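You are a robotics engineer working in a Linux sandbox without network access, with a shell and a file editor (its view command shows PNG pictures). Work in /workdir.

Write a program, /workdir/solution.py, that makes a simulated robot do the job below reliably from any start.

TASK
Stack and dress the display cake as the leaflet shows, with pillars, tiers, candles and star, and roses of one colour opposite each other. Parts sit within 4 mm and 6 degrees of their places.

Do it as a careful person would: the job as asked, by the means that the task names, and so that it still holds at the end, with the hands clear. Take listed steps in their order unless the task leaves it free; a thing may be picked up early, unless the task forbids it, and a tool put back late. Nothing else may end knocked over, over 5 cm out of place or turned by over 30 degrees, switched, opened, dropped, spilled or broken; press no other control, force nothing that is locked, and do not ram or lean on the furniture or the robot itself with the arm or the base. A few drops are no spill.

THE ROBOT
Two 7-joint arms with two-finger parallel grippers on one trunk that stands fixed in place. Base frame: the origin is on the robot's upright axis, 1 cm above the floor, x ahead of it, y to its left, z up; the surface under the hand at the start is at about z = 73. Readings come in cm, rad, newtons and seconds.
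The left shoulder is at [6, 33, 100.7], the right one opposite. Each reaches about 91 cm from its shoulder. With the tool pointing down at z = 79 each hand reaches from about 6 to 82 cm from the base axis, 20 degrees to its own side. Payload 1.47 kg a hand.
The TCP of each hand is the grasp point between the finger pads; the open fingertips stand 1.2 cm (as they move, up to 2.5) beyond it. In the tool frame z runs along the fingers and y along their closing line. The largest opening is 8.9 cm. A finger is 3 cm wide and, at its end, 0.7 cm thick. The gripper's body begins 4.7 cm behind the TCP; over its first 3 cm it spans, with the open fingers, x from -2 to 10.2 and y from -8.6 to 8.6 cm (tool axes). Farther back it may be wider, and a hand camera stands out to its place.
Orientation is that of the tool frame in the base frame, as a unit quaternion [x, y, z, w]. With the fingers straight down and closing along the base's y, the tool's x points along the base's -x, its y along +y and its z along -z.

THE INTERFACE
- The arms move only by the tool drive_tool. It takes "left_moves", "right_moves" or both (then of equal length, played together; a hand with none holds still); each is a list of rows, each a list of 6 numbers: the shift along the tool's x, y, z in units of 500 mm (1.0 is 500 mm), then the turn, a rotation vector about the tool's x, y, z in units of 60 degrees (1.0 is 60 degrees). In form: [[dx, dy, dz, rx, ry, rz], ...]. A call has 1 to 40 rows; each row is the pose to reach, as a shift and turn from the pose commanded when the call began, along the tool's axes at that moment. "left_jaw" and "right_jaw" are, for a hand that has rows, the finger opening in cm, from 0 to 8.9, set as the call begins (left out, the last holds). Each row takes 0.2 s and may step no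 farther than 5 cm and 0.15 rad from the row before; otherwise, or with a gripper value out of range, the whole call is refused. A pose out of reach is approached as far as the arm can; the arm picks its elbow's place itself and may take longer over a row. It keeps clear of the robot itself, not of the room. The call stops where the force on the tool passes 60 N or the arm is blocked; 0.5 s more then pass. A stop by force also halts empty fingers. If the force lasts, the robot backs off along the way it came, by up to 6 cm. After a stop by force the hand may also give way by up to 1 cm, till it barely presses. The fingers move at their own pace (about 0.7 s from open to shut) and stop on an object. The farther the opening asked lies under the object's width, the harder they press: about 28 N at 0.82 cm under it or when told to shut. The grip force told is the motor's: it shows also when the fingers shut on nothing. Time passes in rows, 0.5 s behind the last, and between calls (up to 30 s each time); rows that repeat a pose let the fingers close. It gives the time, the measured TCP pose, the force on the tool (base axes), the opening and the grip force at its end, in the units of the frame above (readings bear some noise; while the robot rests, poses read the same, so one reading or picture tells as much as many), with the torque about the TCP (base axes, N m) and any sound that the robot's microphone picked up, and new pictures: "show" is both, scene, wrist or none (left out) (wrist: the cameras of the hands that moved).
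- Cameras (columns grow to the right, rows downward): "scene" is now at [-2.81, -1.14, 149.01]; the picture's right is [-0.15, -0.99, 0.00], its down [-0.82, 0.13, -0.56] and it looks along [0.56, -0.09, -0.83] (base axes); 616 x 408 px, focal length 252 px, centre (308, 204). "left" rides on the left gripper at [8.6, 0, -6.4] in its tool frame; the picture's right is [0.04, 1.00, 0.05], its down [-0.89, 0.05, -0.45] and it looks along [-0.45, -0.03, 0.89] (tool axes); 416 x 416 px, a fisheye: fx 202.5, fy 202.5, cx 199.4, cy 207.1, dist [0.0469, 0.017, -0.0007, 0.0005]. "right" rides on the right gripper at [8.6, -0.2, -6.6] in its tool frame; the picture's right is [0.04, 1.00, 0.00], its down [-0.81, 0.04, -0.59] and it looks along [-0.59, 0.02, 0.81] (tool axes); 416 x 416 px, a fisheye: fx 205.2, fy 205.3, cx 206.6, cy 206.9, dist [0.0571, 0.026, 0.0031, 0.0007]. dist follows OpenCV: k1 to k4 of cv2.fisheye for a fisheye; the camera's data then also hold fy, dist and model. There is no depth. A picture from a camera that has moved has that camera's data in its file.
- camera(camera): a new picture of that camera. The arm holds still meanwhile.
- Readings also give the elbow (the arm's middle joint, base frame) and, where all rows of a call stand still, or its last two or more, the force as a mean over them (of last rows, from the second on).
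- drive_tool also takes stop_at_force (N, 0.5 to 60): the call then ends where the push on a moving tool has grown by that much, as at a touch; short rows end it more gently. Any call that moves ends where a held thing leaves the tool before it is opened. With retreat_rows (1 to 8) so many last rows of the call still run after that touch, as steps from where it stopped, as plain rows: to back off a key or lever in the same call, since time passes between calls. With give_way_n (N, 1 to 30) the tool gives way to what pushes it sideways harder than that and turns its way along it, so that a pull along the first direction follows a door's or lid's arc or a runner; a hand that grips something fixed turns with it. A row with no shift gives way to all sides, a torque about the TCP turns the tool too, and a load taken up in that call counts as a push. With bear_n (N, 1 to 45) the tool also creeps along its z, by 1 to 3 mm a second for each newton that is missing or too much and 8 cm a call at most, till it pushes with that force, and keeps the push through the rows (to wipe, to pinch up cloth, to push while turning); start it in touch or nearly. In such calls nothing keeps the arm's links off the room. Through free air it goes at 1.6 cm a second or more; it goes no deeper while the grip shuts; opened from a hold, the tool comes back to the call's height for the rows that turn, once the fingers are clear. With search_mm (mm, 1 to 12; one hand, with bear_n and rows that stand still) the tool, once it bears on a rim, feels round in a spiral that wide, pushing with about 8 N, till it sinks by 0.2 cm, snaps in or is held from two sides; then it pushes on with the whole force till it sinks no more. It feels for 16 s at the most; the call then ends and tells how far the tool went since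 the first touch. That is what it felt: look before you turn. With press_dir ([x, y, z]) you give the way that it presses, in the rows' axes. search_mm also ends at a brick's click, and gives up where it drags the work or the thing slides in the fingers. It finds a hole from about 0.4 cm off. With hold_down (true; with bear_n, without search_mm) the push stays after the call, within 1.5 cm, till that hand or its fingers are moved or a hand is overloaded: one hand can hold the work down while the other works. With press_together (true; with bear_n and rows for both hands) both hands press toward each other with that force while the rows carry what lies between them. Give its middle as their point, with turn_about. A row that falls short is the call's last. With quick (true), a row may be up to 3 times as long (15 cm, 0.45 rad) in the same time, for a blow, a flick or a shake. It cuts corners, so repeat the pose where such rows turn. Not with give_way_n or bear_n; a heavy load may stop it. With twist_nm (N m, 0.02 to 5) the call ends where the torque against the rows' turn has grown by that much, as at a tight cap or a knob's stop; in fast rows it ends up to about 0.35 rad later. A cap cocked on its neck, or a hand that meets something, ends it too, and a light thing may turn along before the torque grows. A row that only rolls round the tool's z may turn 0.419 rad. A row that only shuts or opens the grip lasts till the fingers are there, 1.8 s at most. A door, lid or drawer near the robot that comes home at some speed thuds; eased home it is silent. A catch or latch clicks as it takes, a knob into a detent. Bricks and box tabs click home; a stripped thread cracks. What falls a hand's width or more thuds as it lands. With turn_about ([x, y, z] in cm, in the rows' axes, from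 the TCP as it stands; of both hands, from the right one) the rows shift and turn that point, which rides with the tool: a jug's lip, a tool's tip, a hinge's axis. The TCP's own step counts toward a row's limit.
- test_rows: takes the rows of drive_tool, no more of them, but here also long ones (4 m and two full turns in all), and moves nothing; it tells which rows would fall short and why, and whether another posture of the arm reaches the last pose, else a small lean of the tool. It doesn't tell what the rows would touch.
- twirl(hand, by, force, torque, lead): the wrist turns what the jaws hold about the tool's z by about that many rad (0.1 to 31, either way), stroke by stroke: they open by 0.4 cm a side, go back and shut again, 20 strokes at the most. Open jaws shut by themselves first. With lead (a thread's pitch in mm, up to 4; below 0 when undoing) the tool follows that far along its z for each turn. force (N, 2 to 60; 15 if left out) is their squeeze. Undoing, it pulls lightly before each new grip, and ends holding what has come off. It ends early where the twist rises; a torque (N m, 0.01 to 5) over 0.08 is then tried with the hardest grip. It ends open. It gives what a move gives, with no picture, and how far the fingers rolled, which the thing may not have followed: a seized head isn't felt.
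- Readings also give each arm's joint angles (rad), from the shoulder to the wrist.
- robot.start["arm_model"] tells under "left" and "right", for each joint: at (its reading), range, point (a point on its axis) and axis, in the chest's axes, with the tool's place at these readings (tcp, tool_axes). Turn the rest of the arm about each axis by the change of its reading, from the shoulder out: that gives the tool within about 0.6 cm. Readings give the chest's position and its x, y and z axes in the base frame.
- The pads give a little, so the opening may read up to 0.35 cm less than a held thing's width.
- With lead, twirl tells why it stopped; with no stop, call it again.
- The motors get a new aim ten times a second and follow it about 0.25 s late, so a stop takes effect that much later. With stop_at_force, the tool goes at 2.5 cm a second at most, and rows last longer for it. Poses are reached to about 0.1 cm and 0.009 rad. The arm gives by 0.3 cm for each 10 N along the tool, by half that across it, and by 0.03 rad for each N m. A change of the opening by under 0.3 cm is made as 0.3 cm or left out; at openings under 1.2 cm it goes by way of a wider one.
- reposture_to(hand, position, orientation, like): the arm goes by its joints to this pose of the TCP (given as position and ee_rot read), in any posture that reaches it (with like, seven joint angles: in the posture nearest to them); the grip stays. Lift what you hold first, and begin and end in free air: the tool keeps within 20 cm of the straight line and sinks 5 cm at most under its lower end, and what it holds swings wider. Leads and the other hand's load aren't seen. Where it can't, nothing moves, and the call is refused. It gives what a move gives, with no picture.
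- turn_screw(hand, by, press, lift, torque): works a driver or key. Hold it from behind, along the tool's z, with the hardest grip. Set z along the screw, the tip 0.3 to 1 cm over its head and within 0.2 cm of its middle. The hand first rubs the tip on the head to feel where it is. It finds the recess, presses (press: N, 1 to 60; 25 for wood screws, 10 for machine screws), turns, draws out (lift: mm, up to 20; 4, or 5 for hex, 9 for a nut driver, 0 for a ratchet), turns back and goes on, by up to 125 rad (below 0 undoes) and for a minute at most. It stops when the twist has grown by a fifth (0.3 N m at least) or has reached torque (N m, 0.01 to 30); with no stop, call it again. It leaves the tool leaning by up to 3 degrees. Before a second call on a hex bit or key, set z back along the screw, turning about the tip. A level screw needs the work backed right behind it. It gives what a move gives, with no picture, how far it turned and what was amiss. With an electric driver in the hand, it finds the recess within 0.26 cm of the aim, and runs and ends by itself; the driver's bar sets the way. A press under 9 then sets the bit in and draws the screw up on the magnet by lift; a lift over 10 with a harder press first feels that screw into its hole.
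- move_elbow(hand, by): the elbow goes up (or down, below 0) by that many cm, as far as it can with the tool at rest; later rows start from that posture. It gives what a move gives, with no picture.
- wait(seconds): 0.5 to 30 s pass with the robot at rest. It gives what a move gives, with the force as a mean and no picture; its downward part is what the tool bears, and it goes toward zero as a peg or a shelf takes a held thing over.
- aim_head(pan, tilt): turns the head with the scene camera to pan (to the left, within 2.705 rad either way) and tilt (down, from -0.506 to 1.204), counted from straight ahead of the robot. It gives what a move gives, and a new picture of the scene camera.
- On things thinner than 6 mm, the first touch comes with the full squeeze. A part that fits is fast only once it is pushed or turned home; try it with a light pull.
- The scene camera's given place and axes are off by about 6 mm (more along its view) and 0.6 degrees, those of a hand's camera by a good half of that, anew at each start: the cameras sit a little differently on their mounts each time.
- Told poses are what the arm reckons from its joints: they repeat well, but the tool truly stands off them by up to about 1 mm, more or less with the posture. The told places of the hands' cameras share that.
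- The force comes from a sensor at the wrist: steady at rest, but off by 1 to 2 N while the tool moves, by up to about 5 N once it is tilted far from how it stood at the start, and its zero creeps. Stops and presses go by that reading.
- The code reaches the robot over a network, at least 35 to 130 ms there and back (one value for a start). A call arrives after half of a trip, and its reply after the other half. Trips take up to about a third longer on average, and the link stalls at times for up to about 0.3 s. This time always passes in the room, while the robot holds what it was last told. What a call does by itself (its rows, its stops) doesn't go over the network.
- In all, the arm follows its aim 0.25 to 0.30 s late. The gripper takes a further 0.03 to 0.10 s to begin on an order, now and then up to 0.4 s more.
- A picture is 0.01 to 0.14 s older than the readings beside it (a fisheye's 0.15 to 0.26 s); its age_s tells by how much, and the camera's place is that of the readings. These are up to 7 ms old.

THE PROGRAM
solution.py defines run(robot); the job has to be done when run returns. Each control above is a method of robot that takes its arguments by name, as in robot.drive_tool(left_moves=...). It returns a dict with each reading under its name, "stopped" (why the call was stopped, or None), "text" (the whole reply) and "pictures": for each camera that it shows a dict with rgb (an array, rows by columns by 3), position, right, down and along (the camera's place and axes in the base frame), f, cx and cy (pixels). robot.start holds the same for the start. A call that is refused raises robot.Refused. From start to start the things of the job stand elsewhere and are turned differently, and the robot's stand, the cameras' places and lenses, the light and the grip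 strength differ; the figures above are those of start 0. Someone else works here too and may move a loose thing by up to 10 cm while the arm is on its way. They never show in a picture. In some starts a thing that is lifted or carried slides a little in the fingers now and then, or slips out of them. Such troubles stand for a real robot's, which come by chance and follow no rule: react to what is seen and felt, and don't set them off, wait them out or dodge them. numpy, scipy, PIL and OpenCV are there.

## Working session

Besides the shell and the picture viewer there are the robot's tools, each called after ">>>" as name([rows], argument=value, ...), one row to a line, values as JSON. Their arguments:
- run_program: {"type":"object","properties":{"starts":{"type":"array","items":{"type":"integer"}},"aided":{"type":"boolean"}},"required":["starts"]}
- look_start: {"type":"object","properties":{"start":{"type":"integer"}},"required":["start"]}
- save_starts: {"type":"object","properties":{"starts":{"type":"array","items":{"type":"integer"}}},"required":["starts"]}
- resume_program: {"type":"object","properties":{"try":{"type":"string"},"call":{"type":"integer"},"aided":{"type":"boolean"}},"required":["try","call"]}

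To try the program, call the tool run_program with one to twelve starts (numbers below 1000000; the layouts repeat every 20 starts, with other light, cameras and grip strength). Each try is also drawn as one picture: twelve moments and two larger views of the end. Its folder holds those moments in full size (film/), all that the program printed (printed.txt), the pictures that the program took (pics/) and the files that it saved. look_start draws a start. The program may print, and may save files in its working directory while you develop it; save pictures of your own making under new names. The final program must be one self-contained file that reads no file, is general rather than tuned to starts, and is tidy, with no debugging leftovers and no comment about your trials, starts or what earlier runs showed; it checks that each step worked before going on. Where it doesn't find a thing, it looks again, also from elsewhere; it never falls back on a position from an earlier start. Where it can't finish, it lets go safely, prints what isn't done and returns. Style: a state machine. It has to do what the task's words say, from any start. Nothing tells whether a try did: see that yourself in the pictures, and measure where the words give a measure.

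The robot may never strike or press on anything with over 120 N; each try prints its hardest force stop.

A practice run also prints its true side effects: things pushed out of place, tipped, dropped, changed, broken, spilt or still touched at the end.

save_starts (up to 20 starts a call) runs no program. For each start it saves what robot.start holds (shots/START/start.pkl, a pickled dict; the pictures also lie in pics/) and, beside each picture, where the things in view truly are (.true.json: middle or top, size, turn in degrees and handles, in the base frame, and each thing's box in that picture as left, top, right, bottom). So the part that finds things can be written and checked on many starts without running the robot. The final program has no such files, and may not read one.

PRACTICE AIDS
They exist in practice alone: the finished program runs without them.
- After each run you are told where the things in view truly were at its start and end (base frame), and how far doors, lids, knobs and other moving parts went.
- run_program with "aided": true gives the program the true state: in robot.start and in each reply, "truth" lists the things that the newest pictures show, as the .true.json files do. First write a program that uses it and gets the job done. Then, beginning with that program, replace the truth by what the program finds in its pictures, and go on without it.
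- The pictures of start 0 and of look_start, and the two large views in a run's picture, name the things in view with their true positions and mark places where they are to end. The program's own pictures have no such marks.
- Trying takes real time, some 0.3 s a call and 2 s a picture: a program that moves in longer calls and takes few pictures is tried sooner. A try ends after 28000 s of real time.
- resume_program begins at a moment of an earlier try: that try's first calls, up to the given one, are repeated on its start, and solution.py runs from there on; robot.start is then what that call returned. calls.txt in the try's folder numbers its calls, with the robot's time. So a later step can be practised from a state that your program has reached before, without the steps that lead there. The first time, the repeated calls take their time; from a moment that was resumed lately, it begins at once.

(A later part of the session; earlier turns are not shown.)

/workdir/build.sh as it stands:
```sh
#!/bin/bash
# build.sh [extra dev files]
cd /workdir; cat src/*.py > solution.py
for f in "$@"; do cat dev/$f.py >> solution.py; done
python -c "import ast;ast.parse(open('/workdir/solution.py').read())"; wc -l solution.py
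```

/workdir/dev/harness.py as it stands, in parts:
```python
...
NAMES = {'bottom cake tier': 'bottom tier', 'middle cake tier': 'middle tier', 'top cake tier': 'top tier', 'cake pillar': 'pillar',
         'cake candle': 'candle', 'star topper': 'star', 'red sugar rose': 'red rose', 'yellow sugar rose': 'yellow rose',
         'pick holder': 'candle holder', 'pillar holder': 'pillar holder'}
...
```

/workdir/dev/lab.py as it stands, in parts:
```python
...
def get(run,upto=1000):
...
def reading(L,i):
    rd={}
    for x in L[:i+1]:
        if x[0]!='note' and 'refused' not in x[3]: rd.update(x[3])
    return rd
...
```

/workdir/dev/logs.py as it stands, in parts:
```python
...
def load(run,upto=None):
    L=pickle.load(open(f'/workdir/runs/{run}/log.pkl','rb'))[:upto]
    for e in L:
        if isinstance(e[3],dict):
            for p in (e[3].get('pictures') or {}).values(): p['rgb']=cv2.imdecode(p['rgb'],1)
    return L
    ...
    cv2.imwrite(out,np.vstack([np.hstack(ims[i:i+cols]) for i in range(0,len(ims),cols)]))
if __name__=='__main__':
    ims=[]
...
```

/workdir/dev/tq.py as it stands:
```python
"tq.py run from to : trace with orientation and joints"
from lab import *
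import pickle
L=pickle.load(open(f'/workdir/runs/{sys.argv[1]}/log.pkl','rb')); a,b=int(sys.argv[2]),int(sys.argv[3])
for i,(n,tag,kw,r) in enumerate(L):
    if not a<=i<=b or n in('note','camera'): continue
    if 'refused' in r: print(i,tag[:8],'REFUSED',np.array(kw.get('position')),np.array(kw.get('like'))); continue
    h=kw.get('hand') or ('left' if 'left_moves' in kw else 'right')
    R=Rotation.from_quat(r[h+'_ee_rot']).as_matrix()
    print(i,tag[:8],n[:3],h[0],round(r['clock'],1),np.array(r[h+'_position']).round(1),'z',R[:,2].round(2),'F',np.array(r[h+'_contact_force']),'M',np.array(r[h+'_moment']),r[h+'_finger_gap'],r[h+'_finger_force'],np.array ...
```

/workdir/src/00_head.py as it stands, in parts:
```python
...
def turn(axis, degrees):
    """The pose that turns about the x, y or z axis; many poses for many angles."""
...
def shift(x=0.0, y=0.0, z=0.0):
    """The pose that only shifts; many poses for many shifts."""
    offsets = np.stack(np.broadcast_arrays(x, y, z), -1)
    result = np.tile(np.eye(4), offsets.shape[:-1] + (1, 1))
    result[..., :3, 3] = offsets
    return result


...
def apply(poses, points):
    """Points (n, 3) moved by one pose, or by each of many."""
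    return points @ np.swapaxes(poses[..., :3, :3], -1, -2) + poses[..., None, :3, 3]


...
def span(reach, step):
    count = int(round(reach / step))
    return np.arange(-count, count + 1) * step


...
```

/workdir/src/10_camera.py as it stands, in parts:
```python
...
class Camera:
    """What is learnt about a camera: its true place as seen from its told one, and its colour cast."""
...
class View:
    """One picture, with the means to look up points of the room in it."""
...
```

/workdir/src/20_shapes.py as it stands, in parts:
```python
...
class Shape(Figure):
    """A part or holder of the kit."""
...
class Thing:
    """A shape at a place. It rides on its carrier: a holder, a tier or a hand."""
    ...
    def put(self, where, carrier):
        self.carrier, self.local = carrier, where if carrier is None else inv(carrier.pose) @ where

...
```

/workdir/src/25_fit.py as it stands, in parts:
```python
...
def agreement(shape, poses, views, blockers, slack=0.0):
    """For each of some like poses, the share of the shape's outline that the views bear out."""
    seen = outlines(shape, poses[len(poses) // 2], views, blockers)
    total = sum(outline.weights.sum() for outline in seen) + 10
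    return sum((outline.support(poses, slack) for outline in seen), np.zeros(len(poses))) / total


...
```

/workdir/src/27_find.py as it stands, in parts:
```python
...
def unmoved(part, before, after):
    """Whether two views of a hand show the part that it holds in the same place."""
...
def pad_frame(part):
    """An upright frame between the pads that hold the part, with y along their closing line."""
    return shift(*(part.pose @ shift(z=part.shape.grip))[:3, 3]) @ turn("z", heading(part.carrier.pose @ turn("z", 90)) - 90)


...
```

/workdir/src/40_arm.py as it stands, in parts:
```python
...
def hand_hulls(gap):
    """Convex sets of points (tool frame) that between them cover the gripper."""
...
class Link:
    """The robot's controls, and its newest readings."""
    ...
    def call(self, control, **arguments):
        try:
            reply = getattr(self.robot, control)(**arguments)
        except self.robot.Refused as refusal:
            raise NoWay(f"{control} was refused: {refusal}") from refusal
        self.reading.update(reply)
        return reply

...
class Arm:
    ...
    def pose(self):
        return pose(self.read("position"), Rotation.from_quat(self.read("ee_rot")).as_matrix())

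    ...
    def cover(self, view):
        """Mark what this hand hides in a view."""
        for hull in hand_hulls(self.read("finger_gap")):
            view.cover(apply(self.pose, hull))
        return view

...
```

View /workdir/pics/m.png

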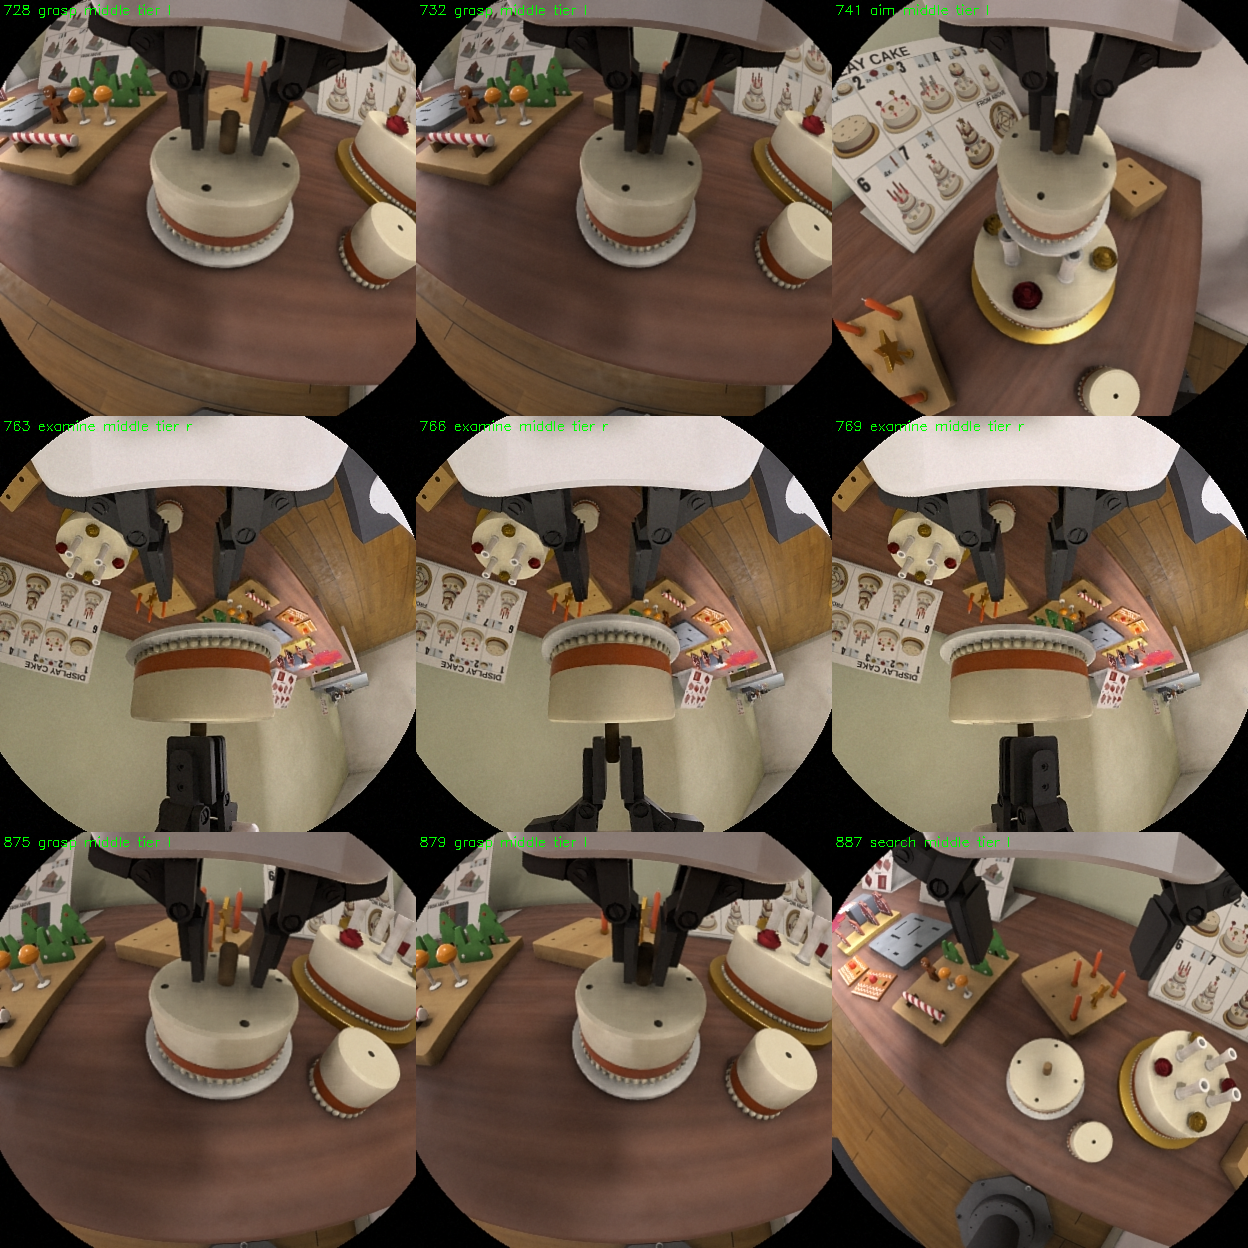

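```bash
cd /workdir/dev && ls ../runs | tr '\n' ' '; cat ../runs/014*/printed.txt; python tq.py 013_start16 411 421;  python tq.py 013_start16 481 488; python tq.py 015_start34 400 409; python tq.py 015_start34 521 527; python tq.py 023_start35 608 614
```

```text
002_start1 003_start0 004_start0 005_start0 006_start0 007_start0 007_start18 008_start1 008_start10 008_start11 008_start12 008_start2 008_start3 008_start4 008_start5 008_start6 008_start7 008_start8 008_start9 009_start13 009_start14 009_start15 009_start16 009_start17 009_start19 010_start11 010_start16 010_start3 011_start1 011_start2 011_start3 011_start4 011_start5 011_start7 012_start1 012_start2 012_start3 012_start4 012_start5 012_start6 013_start1 013_start16 013_start3 013_start6 013_start7 014_start16 015_start20 015_start25 015_start28 015_start29 015_start30 015_start31 015_start32 015_start33 015_start34 015_start35 016_start28 016_start35 017_start28 018_start28 018_start35 019_start28 020_start28 020_start29 020_start35 021_start29 021_start3 021_start35 022_start28 022_start3 022_start35 023_start21 023_start22 023_start23 023_start24 023_start28 023_start29 023_start30 023_start31 023_start32 023_start35 023_start37 023_start38 
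 0.9: 1.0 10.3 -0.3  | 1.04 8.9 -0.2 row 2  | 1.04 1.1 -0.2 row 2  | 1.0 3.8 -1.4  | 1.0 4.3 -1.4  | 1.0 4.3 -1.3  | 
 0.9: 1.0 10.6 -0.2  | 0.96 8.6 -0.2  | 0.92 8.3 -0.2  | 0.92 7.4 -1.4  | 0.92 7.7 -1.4  | 0.92 7.9 -1.2  | 
 0.9: 1.04 6.8 -0.4  | 1.0 5.1 -0.4  | 1.0 5.5 -0.3  | 1.0 4.6 -1.4  | 1.0 4.6 -1.5  | 1.0 4.5 -1.4  | 
 0.8: 0.96 10.3 -0.3  | 0.92 9.0 -0.2  | 0.92 5.3 -0.2  | 0.96 6.4 -1.4  | 0.96 6.5 -1.4  | 0.96 6.3 -0.9  | 
 0.8: 1.0 10.6 -0.2  | 0.96 8.6 0.0  | 0.92 5.5 -0.1  | 0.96 5.7 -1.3  | 0.96 5.6 -1.4  | 0.96 5.9 -0.8  | 
 0.7: 0.96 10.6 -0.3  | 0.92 9.5 -0.2  | 0.92 9.1 -0.3  | 0.92 8.8 -1.6  | 0.92 8.9 -1.5  | 0.92 8.6 -1.3  | 
 0.7: 1.0 11.3 -0.3  | 0.92 9.0 -0.3  | 0.92 8.6 -0.3  | 0.92 8.6 -1.5  | 0.92 8.1 -1.6  | 0.92 8.7 -1.4  | 
 0.6: 0.92 12.6 -0.3  | 0.88 11.6 -0.4  | 0.88 10.8 -0.4  | 0.88 11.3 -1.6  | 0.88 10.8 -1.6  | 0.88 11.2 -1.4  | 
 1.0: 1.08 5.0 -0.3  | 1.04 4.1 -0.2  | 1.04 3.8 -0.2  | 1.04 3.5 -1.8  | 1.0 3.4 -1.4  | 1.0 3.1 -0.8  | 
 1.0: 1.08 3.3 -0.4 row 2  | 1.04 2.5 -0.3  | 1.04 2.7 -0.4  | 1.04 2.6 -1.6  | 1.04 2.9 -1.6  | 1.04 2.5 -0.8  | 411 grasp mi dri l 569.9 [38.7 25.  90.3] z [ 0. -0. -1.] F [ 0.2 -0.6 -0.4] M [0.09 0.02 0.  ] 2.8 0.1  
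412 grasp mi dri l 573.5 [38.7 25.  83.3] z [ 0. -0. -1.] F [ 0.2 -0.7 -0.3] M [0.1  0.02 0.01] 2.8 0.0  
413 grasp mi dri l 574.4 [38.7 25.  83.3] z [ 0. -0. -1.] F [ 0.1 -0.7 -0.4] M [0.11 0.   0.01] 2.8 0.0  
415 grasp mi dri l 575.5 [38.7 25.  83.3] z [ 0. -0. -1.] F [ 0.1 -0.8 -0.3] M [0.12 0.01 0.01] 2.8 0.1  
416 grasp mi dri l 576.9 [38.7 25.  83.3] z [ 0. -0. -1.] F [ 0.4 -0.6 -0.3] M [0.08 0.01 0.  ] 1.0 10.0  
417 grasp mi dri l 578.7 [38.7 25.  83.3] z [ 0. -0. -1.] F [ 0.4 -0.6 -0.2] M [0.09 0.   0.02] 1.04 9.4  ft hand): the held thing left 
419 grasp mi dri l 580.6 [38.8 25.  85.8] z [ 0.01 -0.   -1.  ] F [ 0.  -0.6 -0.7] M [ 0.09 -0.01  0.01] 1.0 0.1  ft hand): the held thing left 
481 grasp mi dri l 689.2 [38.7 25.  83.3] z [-0. -0. -1.] F [-0.2 -0.6 -0.3] M [ 0.08 -0.04  0.01] 2.76 0.0  
483 grasp mi dri l 690.3 [38.7 25.  83.3] z [-0. -0. -1.] F [-0.3 -0.6 -0.4] M [ 0.09 -0.05  0.01] 2.76 0.0  
484 grasp mi dri l 691.7 [38.7 25.  83.3] z [-0. -0. -1.] F [-0.4 -0.5 -0.3] M [ 0.05 -0.1   0.01] 1.0 10.5  
485 grasp mi dri l 693.4 [38.7 25.  83.3] z [ 0. -0. -1.] F [-0.5 -0.4 -0.1] M [ 0.05 -0.09  0.02] 1.04 2.3  ft hand): the held thing left 
487 grasp mi dri l 695.0 [38.8 25.  85.8] z [ 0. -0. -1.] F [-0.1 -0.7 -0.5] M [ 0.1  -0.04  0.  ] 0.8 0.0  ft hand): the held thing left 
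400 grasp mi dri r 590.5 [ 43.  -24.6  82.2] z [ 0. -0. -1.] F [0.2 0.2 0.2] M [-0.02  0.04 -0.01] 2.77 0.0  
402 grasp mi dri r 591.6 [ 43.  -24.6  82.2] z [ 0. -0. -1.] F [0.2 0.3 0.3] M [-0.04  0.03 -0.01] 2.77 0.1  
403 grasp mi dri r 593.3 [ 43.  -24.6  82.2] z [ 0. -0. -1.] F [0.2 0.3 0.3] M [-0.01  0.03 -0.02] 0.99 9.0  
404 grasp mi dri r 594.3 [ 43.  -24.6  82.2] z [ 0. -0. -1.] F [0.1 0.4 0.2] M [-0.04  0.02 -0.02] 0.95 8.4  
406 grasp mi dri r 596.4 [ 43.  -24.6  84.8] z [ 0. -0. -1.] F [ 0.1  0.2 -2.1] M [-0.02  0.01  0.  ] 0.95 8.1  
408 carry mi rep r 598.3 [ 43.1 -24.6  96.9] z [ 0.01 -0.   -1.  ] F [-0.1  0.3  0.1] M [-0.03 -0.01 -0.01] 0.61 0.0  : the held thing left the tool
521 grasp to dri r 777.6 [ 29.7 -13.8  76.7] z [-0. -0. -1.] F [0.2 0.3 0.2] M [-0.05  0.04  0.01] 7.3 0.1  
522 grasp to dri r 778.6 [ 29.7 -13.8  76.7] z [ 0.  0. -1.] F [ 0.1  0.3 -0.1] M [-0.04  0.02  0.01] 7.3 0.0  
524 grasp to dri r 779.7 [ 29.8 -13.8  76.7] z [ 0.  0. -1.] F [0.1 0.3 0.1] M [-0.03  0.03  0.  ] 7.3 0.0  
525 grasp to dri r 781.1 [ 29.8 -13.8  76.8] z [-0.  0. -1.] F [-1.8 -1.   5.9] M [0.04 0.07 0.03] 4.9 16.8  
526 grasp to dri r 781.8 [ 29.8 -13.8  76.7] z [-0.  0. -1.] F [ 0.4  0.2 -0.1] M [-0.03  0.05 -0.01] 5.43 2.0  ght hand): the held thing left
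608 grasp to dri l 790.9 [ 26.  -15.   85.3] z [ 0. -0. -1.] F [ 0.6 -0.4 -1. ] M [0.05 0.09 0.  ] 6.96 0.1  
609 grasp to dri l 794.6 [ 25.9 -15.   78.3] z [ 0. -0. -1.] F [ 0.6 -0.5 -0.3] M [0.06 0.1  0.01] 6.96 0.0  
610 grasp to dri l 795.6 [ 25.9 -15.   78.3] z [ 0. -0. -1.] F [ 0.5 -0.3 -0.5] M [0.05 0.08 0.01] 6.96 0.1  
612 grasp to dri l 796.7 [ 25.9 -15.   78.3] z [ 0. -0. -1.] F [ 0.6 -0.4 -0.5] M [0.06 0.09 0.01] 6.96 0.0  
613 grasp to dri l 798.7 [ 25.9 -15.   78.3] z [ 0.  0. -1.] F [ 0.6 -0.5 -0.6] M [0.06 0.1  0.  ] 5.16 8.2  ft hand): the held thing left 
614 grasp to dri l 799.7 [ 25.9 -15.   78.3] z [ 0.  0. -1.] F [ 0.6 -0.4 -0.3] M [0.04 0.1  0.01] 5.04 5.8  
```

```bash
cd /workdir/dev && cat > t47.py <<'EOF'
"tiers: depth at release, weight, grip"
from lab import *
import pickle,os
for d in sorted(sum((glob.glob('/workdir/runs/'+g) for g in sys.argv[1].split(',')),[])):
    L=pickle.load(open(d+'/log.pkl','rb')); rd={}; out=os.path.basename(d); g=[]
    for i,e in enumerate(L):
        if e[0]=='note':
            s=e[3]
            if e[2]=='state' and s['state']=='INSERT' and 'tier' in e[1]:
                h=s['arm']; P=s['things'][s['part']][1]
                out+=f" | {e[1][7:10]} sc {s['scale']:.2f} over {(P-s['seat'])[2,3]:.2f} "+' '.join(g)+f" end {rd[h+'_finger_gap']}/{rd[h+'_finger_force']}"; g=[]
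            continue
        if 'refused' in e[3]: continue
        rd.update(e[3])
        if e[1].startswith('grasp') and 'tier' in e[1] and e[0]=='drive_tool':
            h='left' if 'left_moves' in e[2] else 'right'
            if h+'_jaw' in e[2]: g.append(f"[{e[2][h+'_jaw']:.2f}]"); f0=rd[h+'_contact_force'][2]
            if g: g.append(f"{rd[h+'_finger_gap']}/{rd[h+'_finger_force']:.0f}")
            if g and e[2].get('stop_at_force')==15: g.append(f"W{f0-rd[h+'_contact_force'][2]:.1f}")
    print(out[:330])
EOF
python t47.py '010*,011*,012*,023*'
```

```text
010_start11
010_start16
010_start3
011_start1 | mid sc 0.96 over 2.55 [0.00] 0.88/28 0.88/28 0.88/28 W2.0 end 0.88/28.0 | mid sc 0.96 over 2.63  end 0.88/27.9 | mid sc 0.96 over 2.57  end 0.88/27.9
011_start2
011_start3
011_start4 | mid sc 0.96 over 0.16 [0.00] 0.84/28 0.81/28 0.81/28 W1.7 end 0.81/27.9
011_start5 | mid sc 0.96 over 2.61 [0.00] 0.87/27 0.8/28 0.8/28 W0.9 end 0.8/27.8 | mid sc 0.96 over 2.55  end 0.8/28.6 | mid sc 0.96 over 2.55  end 0.8/27.6
011_start7
012_start1 | mid sc 0.96 over 0.91 [0.88] 1.01/10 1.01/9 1.01/9 W1.6 end 1.01/9.6 | top sc 0.96 over 0.98 [5.05] 5.2/5 5.2/5 5.17/4 W1.3 end 5.4/8.6
012_start2 | mid sc 0.96 over 0.78 [0.87] 1.04/7 1.01/6 1.01/6 W1.2 end 1.01/6.1 | top sc 0.96 over 0.01 [5.02] 5.17/4 5.17/4 5.17/4 W0.6 end 5.17/3.6
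012_start3 | mid sc 0.96 over 0.96 [0.87] 1.01/10 0.95/9 0.95/9 W3.8 end 0.95/9.9 | top sc 0.96 over 0.01 [5.02] 5.15/4 5.15/4 5.15/4 W2.0 end 5.15/4.0
012_start4 | mid sc 0.96 over 0.99 [0.87] 0.96/11 0.93/10 0.93/9 W2.3 end 0.93/9.0 | top sc 0.96 over -0.05 [5.00] 5.12/3 5.12/3 5.12/3 W1.0 end 5.12/2.5
012_start5
012_start6 | mid sc 0.96 over 0.93 [0.87] 1.12/4 1.08/4 1.08/3 W2.2 end 0.96/11.1 | top sc 0.96 over 0.02 [5.02] 5.16/4 5.16/4 5.16/4 W1.1 end 5.16/3.9
023_start21 | mid sc 0.96 over 0.92 [0.71] 1.01/10 0.97/10 0.97/9 W1.2 end 0.97/8.9 | top sc 0.96 over 0.07 [4.90] 5.0/6 5.08/5 5.08/5 W1.3 end 5.08/4.5
023_start22 | mid sc 0.96 over 0.94 [0.70] 0.96/11 0.96/10 0.96/10 W1.3 end 0.96/10.3 | top sc 0.96 over 1.22 [4.87] 5.12/6 5.12/6 5.12/6 W1.1 end 5.08/5.3
023_start23 | mid sc 0.96 over 0.90 [0.70] 0.96/10 0.96/8 0.96/9 W3.1 end 0.96/9.0 | top sc 0.96 over 0.09 [4.88] 5.08/5 5.08/5 5.04/6 W3.0 end 5.04/4.4
023_start24 | mid sc 0.96 over 0.93 [0.70] 0.96/10 0.92/10 0.92/10 W3.4 end 0.92/9.8 | top sc 0.96 over -0.03 [4.85] 5.04/6 5.04/5 5.04/5 W1.1 end 5.04/5.3
023_start28 | mid sc 1.06 over 1.08 [0.83] 1.08/12 1.04/10 1.04/11 W2.8 end 1.04/10.0 | top sc 1.06 over -0.01 [5.46] 5.64/6 5.64/6 5.6/6 W2.9 end 5.6/5.0
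023_start29 | mid sc 0.97 over 1.01 [0.72] 1.0/9 0.96/8 0.96/8 W2.7 end 0.96/8.4 | top sc 0.97 over -0.02 [4.95] 5.12/5 5.12/4 5.08/4 W1.9 end 5.08/4.6
023_start30 | mid sc 0.97 over 0.95 [0.72] 0.96/10 0.91/10 0.91/6 W1.3 2.76/0 2.76/0 2.76/0 2.76/0 [0.72] 1.04/8 0.96/6 0.73/0 W0.2 2.76/0 2.76/0 2.76/0 2.76/0 [0.72] 0.96/11 0.91/9 0.91/6 W1.1 end 0.91/6.2 | top sc 0.97 over 0.09 [4.94] 5.12/3 5.12/3 5.12/3 W1.0 end 5.12/3.8
023_start31
023_start32 | mid sc 1.08 over 1.07 [0.85] 1.11/12 1.08/11 1.08/11 W2.9 end 1.08/11.0 | top sc 1.08 over -0.03 [5.56] 5.75/6 5.75/6 5.75/6 W0.8 end 5.75/5.9
023_start35 | mid sc 0.96 over 0.97 [0.70] 0.96/14 0.92/13 0.92/13 W2.5 end 0.92/12.5 | top sc 0.96 over -0.04 [4.89] 5.16/8 5.04/6 5.04/7 W0.5 end 5.04/6.3
023_start37 | mid sc 1.07 over 1.05 [0.84] 1.17/10 1.08/9 1.08/8 W2.2 end 1.08/8.4 | top sc 1.07 over -0.05 [5.50] 5.67/5 5.73/5 5.67/4 W1.5 end 5.67/4.7
023_start38 | mid sc 0.93 over 0.89 [0.67] 0.96/12 0.92/11 0.92/11 W1.5 end 0.92/11.0 | top sc 0.93 over 0.00 [4.72] 4.92/8 4.92/7 4.92/8 W0.5 end 4.92/7.3
```

```bash
cd /workdir && cat > dev/x_tier.py <<'EOF'


def run(robot):
    link = Link(robot)
    import pickle
    if 'arm_model' not in link.reading:
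        print('no model')
    side = 'left'
    def P():
        return pose(link.reading[side + '_position'], Rotation.from_quat(link.reading[side + '_ee_rot']).as_matrix())
    def go(T):
        return link.call('reposture_to', hand=side, position=T[:3, 3].tolist(), orientation=Rotation.from_matrix(T[:3, :3]).as_quat().tolist(), like=link.reading[side + '_joint angles'])['stopped']
    def dz(z, n, jaw=None, **kw):
        if jaw is not None: kw[side + '_jaw'] = jaw
        return link.call('drive_tool', left_moves=[[0, 0, -z / 50 * min(1, (i + 1) / max(n - 1, 1)), 0, 0, 0] for i in range(n)], **kw)['stopped']
    home = P()
    for jaw in (0.84, 0.0, 0.4) * 4:
        dz(0, 2, 4.0); go(shift(z=7) @ home)
        t = [t for t in link.call('camera', camera=side)['truth'] if t['name'] == 'middle cake tier'][0]
        if t['tilt'] > 5: break
        home[:2, 3] = t['centre'][:2]
        go(shift(z=7) @ home); dz(-7, 14, stop_at_force=8)
        out = [jaw, dz(0, 2, jaw) and 'X', dz(0, 2) and 'X', dz(2.5, 6, stop_at_force=15) and 'X']
        t0 = link.reading['clock']
        for k in range(16):
            if go(shift(z=2.5 + 5 * (k % 2 == 0)) @ home @ turn('z', 30 * (k % 4 == 1))):
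                out.append(f'OUT{k}'); break
        out += [link.reading[side + '_finger_gap'], link.reading[side + '_finger_force'], round(link.reading['clock'] - t0)]
        if link.reading[side + '_finger_force'] > 1:
            dz(-2.7, 39, stop_at_force=3)
            out.append(round(P()[2, 3] - home[2, 3], 2))
            if jaw < 0.8:
                dz(0.5, 4)
                for _ in range(3):
                    dz(0, 2, 0.84); out.append((link.reading[side + '_finger_gap'], link.reading[side + '_finger_force']))
                dz(-1, 20, stop_at_force=3)
                out.append(round(P()[2, 3] - home[2, 3], 2))
        print(*[o for o in out if o is not None])
    dz(0, 2, 4.0); go(shift(z=7) @ home)
EOF
./build.sh x_tier; grep -n "" runs/023_start31/calls.txt | awk -F: '$1>=380 && $1<=396' | cut -c1-150
```

```text
2052 solution.py
380:380 648.9 s reposture_to
381:381 650.5 s reposture_to
382:382 652.8 s reposture_to
383:383 654.7 s drive_tool
384:384 654.9 s camera
385:385 656.9 s reposture_to
386:386 658.1 s reposture_to
387:387 659.2 s reposture_to
388:388 660.5 s reposture_to
389:389 661.5 s reposture_to
390:390 662.6 s reposture_to
391:391 663.7 s reposture_to
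392:392 664.8 s reposture_to
393:393 665.9 s reposture_to
394:394 666.9 s reposture_to
395:395 668.0 s reposture_to
396:396 669.2 s reposture_to
```

>>> resume_program(try="023_start31", call=375, aided=true)

```text
start 31: the program ran to its end; ended at 1132 s after 321 calls; force stops 0; side effects: none; picture: runs/024_start31/film.png
truly, at the start (base frame, cm): bottom cake tier middle [49.8, -4.0, 77.6], turned -91.0 degrees; cake pillar middle [41.8, -27.4, 79.3], turned -157.0 degrees; cake pillar middle [48.0, -25.6, 79.3], turned 82.0 degrees; cake pillar middle [43.6, -33.6, 79.3], turned 27.0 degrees; cake pillar middle [49.8, -31.8, 79.3], turned 43.0 degrees; red sugar rose middle [62.5, -19.0, 75.6], turned -118.0 degrees; yellow sugar rose middle [27.2, -5.5, 75.6], turned 174.0 degrees; red sugar rose middle [30.5, -14.8, 75.6], turned 80.0 degrees; yellow sugar rose middle [62.3, -25.1, 75.6], turned -137.0 degrees; middle cake tier middle [35.4, 22.3, 78.3], turned -71.0 degrees; top cake tier middle [31.1, -24.4, 76.1], turned 167.0 degrees; cake candle middle [52.7, 23.9, 79.0], turned -22.0 degrees; cake candle middle [53.1, 18.5, 79.0], turned 104.0 degrees; cake candle middle [59.2, 24.3, 79.0], turned 83.0 degrees; cake candle middle [60.0, 13.5, 79.0], turned 119.0 degrees; star topper middle [59.6, 18.9, 79.1], turned 93.0 degrees
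truly, at the end (base frame, cm): bottom cake tier middle [49.8, -4.0, 77.6], turned -91.0 degrees; cake pillar middle [46.7, -0.7, 82.5], turned -155.0 degrees; cake pillar middle [46.6, -7.1, 82.5], turned 86.0 degrees; cake pillar middle [53.0, -7.2, 82.5], turned 29.0 degrees; cake pillar middle [53.2, -0.8, 82.5], turned 45.0 degrees; red sugar rose middle [56.9, -4.1, 81.7], turned -165.0 degrees; yellow sugar rose middle [49.8, -11.1, 81.7], turned 175.0 degrees; red sugar rose middle [42.8, -3.9, 81.7], turned 79.0 degrees; yellow sugar rose middle [50.0, 3.2, 81.7], turned -137.0 degrees; middle cake tier middle [36.5, 21.0, 78.3], turned -86.0 degrees; top cake tier middle [31.1, -24.4, 76.1], turned 167.0 degrees; cake candle middle [52.7, 23.9, 79.0], turned -22.0 degrees; cake candle middle [53.1, 18.5, 79.0], turned 104.0 degrees; cake candle middle [59.2, 24.3, 79.0], turned 83.0 degrees; cake candle middle [60.0, 13.5, 79.0], turned 119.0 degrees; star topper middle [59.6, 18.9, 79.1], turned 93.0 degrees
0.84 1.08 10.2 19 1.78
0.0 0.92 28.1 19 0.74 (1.12, 14.8) (1.08, 9.2) (1.08, 9.5) 1.29
0.4 OUT0 0.4 0.1 2
0.84 1.04 9.3 19 0.29
0.0 0.88 27.9 19 -0.01 (1.12, 10.5) (1.04, 9.6) (1.04, 9.1) 0.53
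0.4 0.96 18.4 20 -0.02 (1.04, 7.5) (1.08, 7.7) (1.08, 7.1) -0.03
0.84 1.0 10.9 19 0.0
0.0 0.88 27.6 19 1.32 (1.12, 11.7) (1.04, 10.0) (1.04, 9.5) 1.79
0.4 0.96 17.9 19 0.02 (1.04, 6.7) (1.04, 7.4) (1.08, 8.0) 0.01
0.84 1.04 10.3 19 0.01
0.0 0.88 27.9 19 0.0 (1.08, 11.4) (1.04, 10.1) (1.04, 9.9) 0.55
0.4 0.96 18.4 19 0.71 (1.04, 7.1) (1.04, 8.9) (1.04, 8.3) 0.74
```

```bash
cd /workdir/dev && cat > t48.py <<'EOF'
"collect (before, after) pairs of first AIMs"
from lab import *
import pickle,os
out=[]
for d in sorted(sum((glob.glob('/workdir/runs/'+g) for g in sys.argv[1].split(',')),[])):
    L=pickle.load(open(d+'/log.pkl','rb')); rd={}; prev=None; cams=None
    notes=[(i,e[3]) for i,e in enumerate(L) if e[0]=='note' and e[2]=='state']
    for i,e in enumerate(L):
        if e[0]=='note' and e[2]=='cams': cams=e[3]['v']
        if e[0]=='note' or 'refused' in e[3]: continue
        rd.update(e[3]); tag=e[1]
        if not e[3].get('pictures') or tag.split()[:1] not in(['grasp'],['aim']): continue
        st=next(s for j,s in notes if j>i); h=st['arm']; name=tag.split(' ',1)[1]
        if rd[h+'_finger_force']<1.2 or st['part'] is None: prev=None; continue
        T=pose(rd[h+'_position'],Rotation.from_quat(rd[h+'_ee_rot']).as_matrix())
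        ts=[t for t in e[3].get('truth',[]) if NAMES.get(t['name'])==name and norm(np.array(t['centre'])-T[:3,3])<8]
        if not ts: prev=None; continue
        t=min(ts,key=lambda t:norm(np.array(t['centre'])-T[:3,3]-3*T[:3,2])); p=apply(inv(T),np.array([t['centre']]))[0]
        cur=dict(pic=e[3]['pictures'][h],T=T,gap=rd[h+'_finger_gap'],p=p,tilt=t['tilt'],i=i)
        if tag.startswith('aim') and prev:
            sb=[s for j,s in notes if j<i][-1]
            out.append(dict(run=os.path.basename(d),name=name,before=prev,after=cur,cam=cams[h],scale=sb['scale'],P=sb['things'][sb['part']][1],touched=any(x[1].startswith('insert') for x in L[prev['i']:i])))
        prev=cur
pickle.dump(out,open('pairs.pkl','wb')); print(len(out))
EOF
python t48.py '015_start34,015_start28,016*,018*,023*'
cat > t49.py <<'EOF'
from lab import *
import pickle
class H:
    def __init__(s,T,g): s.pose,s.g=T,g
    def read(s,n): return s.g
def mk(c):
    cam=Camera('h',*c['cam']); vs=[]
    for k in('before','after'):
        v=View({**c[k]['pic'],'rgb':cv2.imdecode(c[k]['pic']['rgb'],1)},cam)
        for hull in hand_hulls(c[k]['gap']): v.cover(apply(c[k]['T'],hull))
        v.i,v.tag=c[k]['i'],c['run'][:3]+c['run'][-2:]; vs.append(v)
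    part=Thing(Shape(c['name'],c['scale']),None); part.put(c['P'],H(c['after']['T'],c['after']['gap']))
    return part,*vs
if __name__=='__main__':
  for c in sorted(pickle.load(open('pairs.pkl','rb')),key=lambda c:c['name']):
    part,b,a=mk(c); un=unmoved(part,b,a); d=c['after']['T'][:3,:3]@(c['after']['p']-c['before']['p'])
    if un and c['name']!='middle tier' and norm(d)<0.22: continue
    b.told=a.told; sh=part.shape
    zs=span(2.0,0.05); sq=np.diag([1,(part.carrier.g+0.04)/sh.width if sh.soft else 1,1,1])
    poses=shift(z=zs)@part.carrier.pose@sq@part.local
    sb,sa=(agreement(sh,poses,[v],[],0.0) for v in(b,a))
    print(c['run'][:3],c['run'][-2:],a.i,c['name'][:8],'T' if c['touched'] else '-','ok' if un else 'ALARM','true',d.round(1),c['after']['tilt'],'| z %.2f %.2f  s %.2f %.2f'%(zs[sb.argmax()],zs[sa.argmax()],sb.max(),sa.max()))
EOF
python t49.py
```

```text
304
015 28 544 candle - ALARM true [ 0.1 -0.2 -0. ] 0 | z -0.05 -0.15  s 0.56 0.74
015 34 583 candle - ALARM true [-0.  -0.1 -0. ] 0 | z 0.10 0.10  s 0.70 0.74
018 28 1140 candle - ALARM true [-0. -0. -0.] 0 | z 0.05 0.00  s 0.80 0.84
018 28 1287 candle - ALARM true [ 0.  0. -0.] 1 | z 0.05 0.00  s 0.81 0.85
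023 21 908 candle - ALARM true [-0.1  0.  -0. ] 0 | z 0.15 0.15  s 0.62 0.60
023 21 1004 candle - ALARM true [ 0.  0. -0.] 0 | z -0.05 -0.20  s 0.63 0.59
023 21 1117 candle - ALARM true [ 0.  0. -0.] 0 | z 0.10 0.00  s 0.60 0.69
023 22 1456 candle - ALARM true [-0.  -0.1 -0. ] 0 | z 0.10 -0.15  s 0.68 0.87
023 23 789 candle - ALARM true [ 0.1 -0.   0. ] 0 | z 0.25 0.00  s 0.68 0.77
023 23 883 candle - ALARM true [ 0. -0.  0.] 0 | z 0.25 0.10  s 0.56 0.80
023 24 624 candle - ALARM true [ 0.  -0.1  0. ] 0 | z 0.00 0.05  s 0.46 0.76
023 29 632 candle - ALARM true [ 0.1 -0.1 -0. ] 0 | z 0.05 0.00  s 0.56 0.71
023 29 725 candle - ALARM true [ 0.2 -0.   0.1] 0 | z -0.05 -0.05  s 0.70 0.74
023 30 1147 candle - ALARM true [ 0.   0.1 -0.1] 0 | z 0.05 0.00  s 0.66 0.88
023 30 1187 candle - ALARM true [-0.  -0.1  0.1] 0 | z 0.70 -0.10  s 0.46 0.79
023 30 1284 candle - ALARM true [ 0. -0. -0.] 0 | z 0.05 -0.05  s 0.51 0.91
023 32 745 candle - ALARM true [0.  0.  0.1] 0 | z 0.05 0.05  s 0.53 0.68
023 35 712 candle - ALARM true [0. 0. 0.] 0 | z 0.05 0.00  s 0.68 0.84
023 35 807 candle - ALARM true [0. 0. 0.] 0 | z 1.00 0.00  s 0.63 0.85
023 35 902 candle - ALARM true [ 0.  -0.1 -0.4] 0 | z -0.05 -0.40  s 0.71 0.77
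023 38 565 candle - ALARM true [0. 0. 0.] 0 | z 0.10 0.05  s 0.67 0.86
023 38 673 candle - ALARM true [-0.  0.  0.] 0 | z 0.10 0.10  s 0.66 0.87
015 28 411 middle t - ok true [0.1 0.  0. ] 0 | z -0.10 0.00  s 0.79 0.63
015 34 482 middle t - ALARM true [ 0.   0.  -0.5] 0 | z 0.10 -0.50  s 0.91 0.71
015 34 487 middle t - ok true [-0.  0. -0.] 1 | z -0.20 -0.15  s 0.72 0.72
016 28 488 middle t - ALARM true [-0.7  0.1 -0.2] 14 | z 0.05 -0.40  s 0.87 0.29
016 28 501 middle t - ALARM true [ 1.8 -0.2 -0.6] 15 | z -0.25 -1.50  s 0.26 0.32
016 28 514 middle t - ok true [-0.4  0.  -0.1] 9 | z -1.90 -1.75  s 0.32 0.31
018 28 625 middle t - ALARM true [-0.2  0.1  0. ] 6 | z 0.00 -0.15  s 0.86 0.59
018 28 646 middle t - ok true [-0.4  0.  -0. ] 12 | z -0.45 0.80  s 0.47 0.30
023 21 802 middle t - ok true [-0.1 -0.1  0.1] 0 | z -0.10 -0.10  s 0.68 0.52
023 22 1161 middle t - ok true [0. 0. 0.] 0 | z -0.05 0.00  s 0.82 0.64
023 23 683 middle t - ok true [0.  0.  0.1] 0 | z -0.05 -0.15  s 0.82 0.68
023 24 444 middle t - ok true [ 0.1  0.  -0. ] 1 | z 0.00 0.15  s 0.95 0.75
023 28 508 middle t - ok true [ 0.  0. -0.] 0 | z -0.05 -0.10  s 0.84 0.65
023 29 450 middle t - ok true [ 0.  -0.   0.1] 1 | z -0.30 -0.30  s 0.66 0.51
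023 30 741 middle t - ALARM true [ 0.3 -0.5 -0.1] 13 | z -0.10 -0.40  s 0.92 0.37
023 30 962 middle t - ok true [ 0. -0. -0.] 1 | z -0.05 -0.05  s 0.93 0.86
023 31 460 middle t - ALARM true [-0.   0.  -1.2] 0 | z -0.15 -1.40  s 0.67 0.54
023 32 526 middle t - ok true [0. 0. 0.] 1 | z -0.20 -0.25  s 0.92 0.82
023 35 571 middle t - ok true [ 0.1 -0.   0. ] 0 | z 0.00 -0.05  s 0.86 0.70
023 37 475 middle t - ok true [-0.1 -0.1 -0. ] 0 | z -0.15 -0.15  s 0.87 0.69
023 38 464 middle t - ok true [ 0.1  0.  -0. ] 0 | z -0.10 -0.10  s 0.83 0.73
016 28 285 pillar T ALARM true [-0.2  0.2  0.2] 3 | z 0.00 0.10  s 0.75 0.74
016 28 387 pillar - ok true [-0.1  0.2 -0.1] 2 | z 0.20 0.15  s 0.73 0.62
023 30 447 pillar - ALARM true [-0.  0. -0.] 1 | z 0.05 0.00  s 0.78 0.60
023 30 506 pillar - ALARM true [-0.   0.1 -0. ] 0 | z 0.00 -0.05  s 0.61 0.75
023 30 565 pillar - ALARM true [ 0.1 -0.   0.2] 1 | z 0.00 0.30  s 0.76 0.76
023 30 624 pillar - ALARM true [ 0.2 -0.   0.6] 5 | z 0.30 0.70  s 0.77 0.72
023 35 414 pillar - ALARM true [-0.   0.   0.2] 1 | z 0.00 0.20  s 0.70 0.80
016 35 107 red rose - ALARM true [ 0.  -0.3  0.1] 6 | z -0.15 -0.05  s 0.74 0.75
016 35 118 red rose - ALARM true [-0.   0.   0.2] 7 | z 0.00 0.25  s 0.68 0.66
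023 21 467 red rose - ALARM true [ 0.   0.  -0.1] 2 | z 0.15 -0.05  s 0.79 0.86
023 35 120 red rose - ALARM true [-0.   0.1  0.1] 7 | z -0.10 0.10  s 0.73 0.66
015 28 674 star T ALARM true [ 0.  -0.1  0.1] 0 | z -0.05 0.00  s 0.74 0.76
023 28 801 star - ALARM true [ 0.2 -0.1  0.1] 0 | z 0.40 0.20  s 0.68 0.71
023 30 1428 star - ALARM true [0. 0. 0.] 0 | z 0.15 0.15  s 0.76 0.79
023 37 748 star - ALARM true [ 0.  -0.1 -0. ] 0 | z 0.10 0.00  s 0.79 0.78
023 38 858 star - ALARM true [-0.1 -0.1 -0.7] 0 | z 1.55 -0.65  s 0.70 0.71
023 22 1212 top tier - ALARM true [-0.   0.  -0.5] 0 | z -0.05 -0.50  s 0.88 0.95
018 35 569 yellow r - ALARM true [ 0.  -0.2 -0. ] 0 | z 0.10 0.05  s 0.76 0.62
018 35 584 yellow r - ok true [ 0.  -0.2  0.2] 11 | z 0.05 0.20  s 0.60 0.45
023 22 636 yellow r - ALARM true [0.  0.1 0. ] 1 | z -0.05 -0.05  s 0.95 0.87
023 22 812 yellow r - ALARM true [-0.   0.  -0.1] 3 | z 0.00 -0.05  s 0.95 0.93
023 22 875 yellow r - ALARM true [-0.  -0.1  0.2] 5 | z -0.10 0.10  s 0.92 0.54
023 23 401 yellow r - ALARM true [-0.  0.  0.] 2 | z 0.00 0.10  s 0.93 0.77
023 30 225 yellow r - ALARM true [ 0.1  0.1 -0. ] 0 | z 0.10 -0.10  s 0.41 0.88
```

```bash
cd /workdir/dev && cat > t50.py <<'EOF'
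from t49 import *
for c in sorted(pickle.load(open('pairs.pkl','rb')),key=lambda c:c['name']):
    part,b,a=mk(c); un=unmoved(part,b,a); d=c['after']['T'][:3,:3]@(c['after']['p']-c['before']['p'])
    if un and 'tier' not in c['name'] and norm(d)<0.22: continue
    sh=part.shape
    zs=span(2.0,0.1); sq=np.diag([1,(part.carrier.g+0.04)/sh.width if sh.soft else 1,1,1]); pad=pad_frame(part)
    ts=span(18,3)
    S=np.array([agreement(sh,pad@turn('y',t)@shift(z=zs)@sq@inv(pad)@part.pose,[a],[],0.1) for t in ts])
    k=S.max(1).argmax()
    print(c['run'][:3],c['run'][-2:],a.i,c['name'][:6],'ok' if un else 'AL','true',d[2].round(1),c['after']['tilt'],'| z %.1f s %.2f | tilt %d z %.1f s %.2f'%(zs[S[6].argmax()],S[6].max(),ts[k],zs[S[k].argmax()],S[k].max()))
EOF
python t50.py | pr -2 -t -w 170
```

```text
015 28 544 candle AL true -0.0 0 | z -0.1 s 0.65 | tilt -3 z -0.3 s 0.71	     023 37 475 middle ok true -0.0 0 | z -0.2 s 0.62 | tilt -3 z -0.3 s 0.74
015 34 583 candle AL true -0.0 0 | z 0.2 s 0.62 | tilt -3 z -0.1 s 0.71		     023 38 464 middle ok true -0.0 0 | z -0.1 s 0.67 | tilt 0 z -0.1 s 0.67
018 28 1140 candle AL true -0.0 0 | z 0.1 s 0.60 | tilt -6 z 0.3 s 0.67		     016 28 285 pillar AL true 0.2 3 | z 0.1 s 0.73 | tilt 3 z 0.1 s 0.76
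018 28 1287 candle AL true -0.0 1 | z 0.0 s 0.59 | tilt -6 z 0.2 s 0.65		     016 28 387 pillar ok true -0.1 2 | z 0.1 s 0.62 | tilt -12 z 0.2 s 0.67
023 21 908 candle AL true -0.0 0 | z -0.1 s 0.47 | tilt -6 z -0.2 s 0.49	     023 30 447 pillar AL true -0.0 1 | z 0.0 s 0.59 | tilt 0 z 0.0 s 0.59
023 21 1004 candle AL true -0.0 0 | z 0.2 s 0.51 | tilt -12 z -1.7 s 0.59	     023 30 506 pillar AL true -0.0 0 | z 0.0 s 0.75 | tilt 0 z 0.0 s 0.75
023 21 1117 candle AL true -0.0 0 | z 0.3 s 0.62 | tilt -6 z -0.5 s 0.65	     023 30 565 pillar AL true 0.2 1 | z 0.3 s 0.76 | tilt -3 z 0.3 s 0.78
023 22 1456 candle AL true -0.0 0 | z 0.0 s 0.67 | tilt 0 z 0.0 s 0.67		     023 30 624 pillar AL true 0.6 5 | z 0.7 s 0.72 | tilt -6 z 0.7 s 0.79
023 23 789 candle AL true 0.0 0 | z -0.1 s 0.62 | tilt -12 z -1.8 s 0.73	     023 35 414 pillar AL true 0.2 1 | z 0.2 s 0.80 | tilt 3 z 0.2 s 0.83
023 23 883 candle AL true 0.0 0 | z 0.1 s 0.69 | tilt 0 z 0.1 s 0.69		     016 35 107 red ro AL true 0.1 6 | z 0.0 s 0.50 | tilt 3 z 0.0 s 0.53
023 24 624 candle AL true 0.0 0 | z 0.1 s 0.66 | tilt -3 z -0.2 s 0.71		     016 35 118 red ro AL true 0.2 7 | z 0.2 s 0.51 | tilt -12 z 0.2 s 0.60
023 29 632 candle AL true -0.0 0 | z 0.0 s 0.60 | tilt -3 z -0.3 s 0.63		     023 21 467 red ro AL true -0.1 2 | z 0.0 s 0.82 | tilt -6 z 0.0 s 0.85
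023 29 725 candle AL true 0.1 0 | z -0.1 s 0.68 | tilt -3 z -0.2 s 0.69		     023 35 120 red ro AL true 0.1 7 | z 0.1 s 0.47 | tilt -15 z -0.1 s 0.50
023 30 1147 candle AL true -0.1 0 | z 0.0 s 0.75 | tilt -3 z -0.1 s 0.75	     015 28 674 star AL true 0.1 0 | z -0.1 s 0.66 | tilt -9 z -1.6 s 0.74
023 30 1187 candle AL true 0.1 0 | z -0.1 s 0.55 | tilt 6 z 0.2 s 0.56		     023 28 801 star AL true 0.1 0 | z 0.2 s 0.60 | tilt -12 z -1.8 s 0.68
023 30 1284 candle AL true -0.0 0 | z 0.0 s 0.79 | tilt 0 z 0.0 s 0.79		     023 30 1428 star AL true 0.0 0 | z 0.6 s 0.73 | tilt 3 z 0.9 s 0.79
023 32 745 candle AL true 0.1 0 | z 0.1 s 0.46 | tilt -12 z -1.5 s 0.61		     023 37 748 star AL true -0.0 0 | z 0.3 s 0.68 | tilt 0 z 0.3 s 0.68
023 35 712 candle AL true 0.0 0 | z -0.1 s 0.80 | tilt -3 z -0.3 s 0.82		     023 38 858 star AL true -0.7 0 | z -0.1 s 0.54 | tilt -6 z -0.4 s 0.61
023 35 807 candle AL true 0.0 0 | z 0.1 s 0.77 | tilt -3 z -0.1 s 0.81		     015 28 459 top ti ok true -0.0 0 | z 0.1 s 0.86 | tilt 3 z 0.0 s 0.88
023 35 902 candle AL true -0.4 0 | z -0.3 s 0.73 | tilt -6 z -1.0 s 0.77	     015 34 534 top ti ok true -0.0 0 | z 0.0 s 0.95 | tilt 0 z 0.0 s 0.95
023 38 565 candle AL true 0.0 0 | z 0.2 s 0.52 | tilt -18 z -1.9 s 0.60		     018 28 720 top ti ok true -0.0 0 | z 0.0 s 0.94 | tilt 0 z 0.0 s 0.94
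023 38 673 candle AL true 0.0 0 | z 0.1 s 0.70 | tilt -6 z -0.2 s 0.77		     023 21 857 top ti ok true -0.0 0 | z 0.0 s 0.93 | tilt 0 z 0.0 s 0.93
015 28 411 middle ok true 0.0 0 | z 0.0 s 0.55 | tilt -3 z -0.2 s 0.62		     023 22 1212 top ti AL true -0.5 0 | z -0.5 s 0.95 | tilt 0 z -0.5 s 0.95
015 34 482 middle AL true -0.5 0 | z -0.5 s 0.71 | tilt 0 z -0.5 s 0.71		     023 22 1271 top ti ok true 0.1 0 | z 0.2 s 0.58 | tilt 12 z 0.4 s 0.59
015 34 487 middle ok true -0.0 1 | z -0.2 s 0.72 | tilt 0 z -0.2 s 0.72		     023 23 736 top ti ok true 0.0 0 | z 0.0 s 0.91 | tilt 3 z 0.0 s 0.93
016 28 488 middle AL true -0.2 14 | z -0.4 s 0.29 | tilt 12 z -0.3 s 0.48	     023 24 501 top ti ok true -0.0 0 | z 0.0 s 0.89 | tilt -3 z -0.1 s 0.89
016 28 501 middle AL true -0.6 15 | z -1.5 s 0.29 | tilt -15 z -0.7 s 0.49	     023 28 561 top ti ok true -0.1 0 | z 0.0 s 0.92 | tilt 0 z 0.0 s 0.92
016 28 514 middle ok true -0.1 9 | z -1.7 s 0.29 | tilt -9 z -1.2 s 0.43	     023 29 579 top ti ok true -0.1 0 | z 0.0 s 0.96 | tilt 0 z 0.0 s 0.96
018 28 625 middle AL true 0.0 6 | z -0.1 s 0.58 | tilt 3 z -0.1 s 0.58		     023 30 1012 top ti ok true -0.0 0 | z -0.1 s 0.91 | tilt 0 z -0.1 s 0.91
018 28 646 middle ok true -0.0 12 | z -0.4 s 0.29 | tilt 6 z -0.5 s 0.44	     023 32 578 top ti ok true -0.0 0 | z -0.1 s 0.91 | tilt 0 z -0.1 s 0.91
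023 21 802 middle ok true 0.1 0 | z -0.2 s 0.47 | tilt -6 z -0.3 s 0.59		     023 35 623 top ti ok true 0.1 0 | z 0.0 s 0.89 | tilt 0 z 0.0 s 0.89
023 22 1161 middle ok true 0.0 0 | z 0.0 s 0.60 | tilt -3 z -0.1 s 0.74		     023 37 527 top ti ok true -0.0 0 | z -0.1 s 0.96 | tilt 0 z -0.1 s 0.96
023 23 683 middle ok true 0.1 0 | z -0.1 s 0.63 | tilt 0 z -0.1 s 0.63		     023 38 515 top ti ok true 0.0 0 | z 0.0 s 0.81 | tilt 3 z 0.0 s 0.82
023 24 444 middle ok true -0.0 1 | z 0.1 s 0.74 | tilt -3 z -0.1 s 0.79		     018 35 569 yellow AL true -0.0 0 | z 0.2 s 0.51 | tilt 3 z 0.2 s 0.53
023 28 508 middle ok true -0.0 0 | z -0.1 s 0.57 | tilt -3 z -0.2 s 0.67	     018 35 584 yellow ok true 0.2 11 | z 0.4 s 0.36 | tilt -18 z 0.8 s 0.41
023 29 450 middle ok true 0.1 1 | z -0.3 s 0.46 | tilt -3 z -0.4 s 0.67		     023 22 636 yellow AL true 0.0 1 | z -0.1 s 0.65 | tilt -9 z -0.2 s 0.71
023 30 741 middle AL true -0.1 13 | z -0.5 s 0.38 | tilt -12 z -0.3 s 0.90	     023 22 812 yellow AL true -0.1 3 | z 0.0 s 0.79 | tilt -18 z 0.0 s 0.84
023 30 962 middle ok true -0.0 1 | z 0.0 s 0.85 | tilt 0 z 0.0 s 0.85		     023 22 875 yellow AL true 0.2 5 | z 0.1 s 0.48 | tilt -18 z 0.1 s 0.51
023 31 460 middle AL true -1.2 0 | z -1.4 s 0.51 | tilt 0 z -1.4 s 0.51		     023 23 401 yellow AL true 0.0 2 | z 0.1 s 0.68 | tilt 6 z 0.1 s 0.73
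023 32 526 middle ok true 0.0 1 | z -0.2 s 0.79 | tilt 0 z -0.2 s 0.79		     023 30 225 yellow AL true -0.0 0 | z -0.1 s 0.88 | tilt 0 z -0.1 s 0.88
023 35 571 middle ok true 0.0 0 | z 0.0 s 0.67 | tilt -3 z -0.1 s 0.73
```

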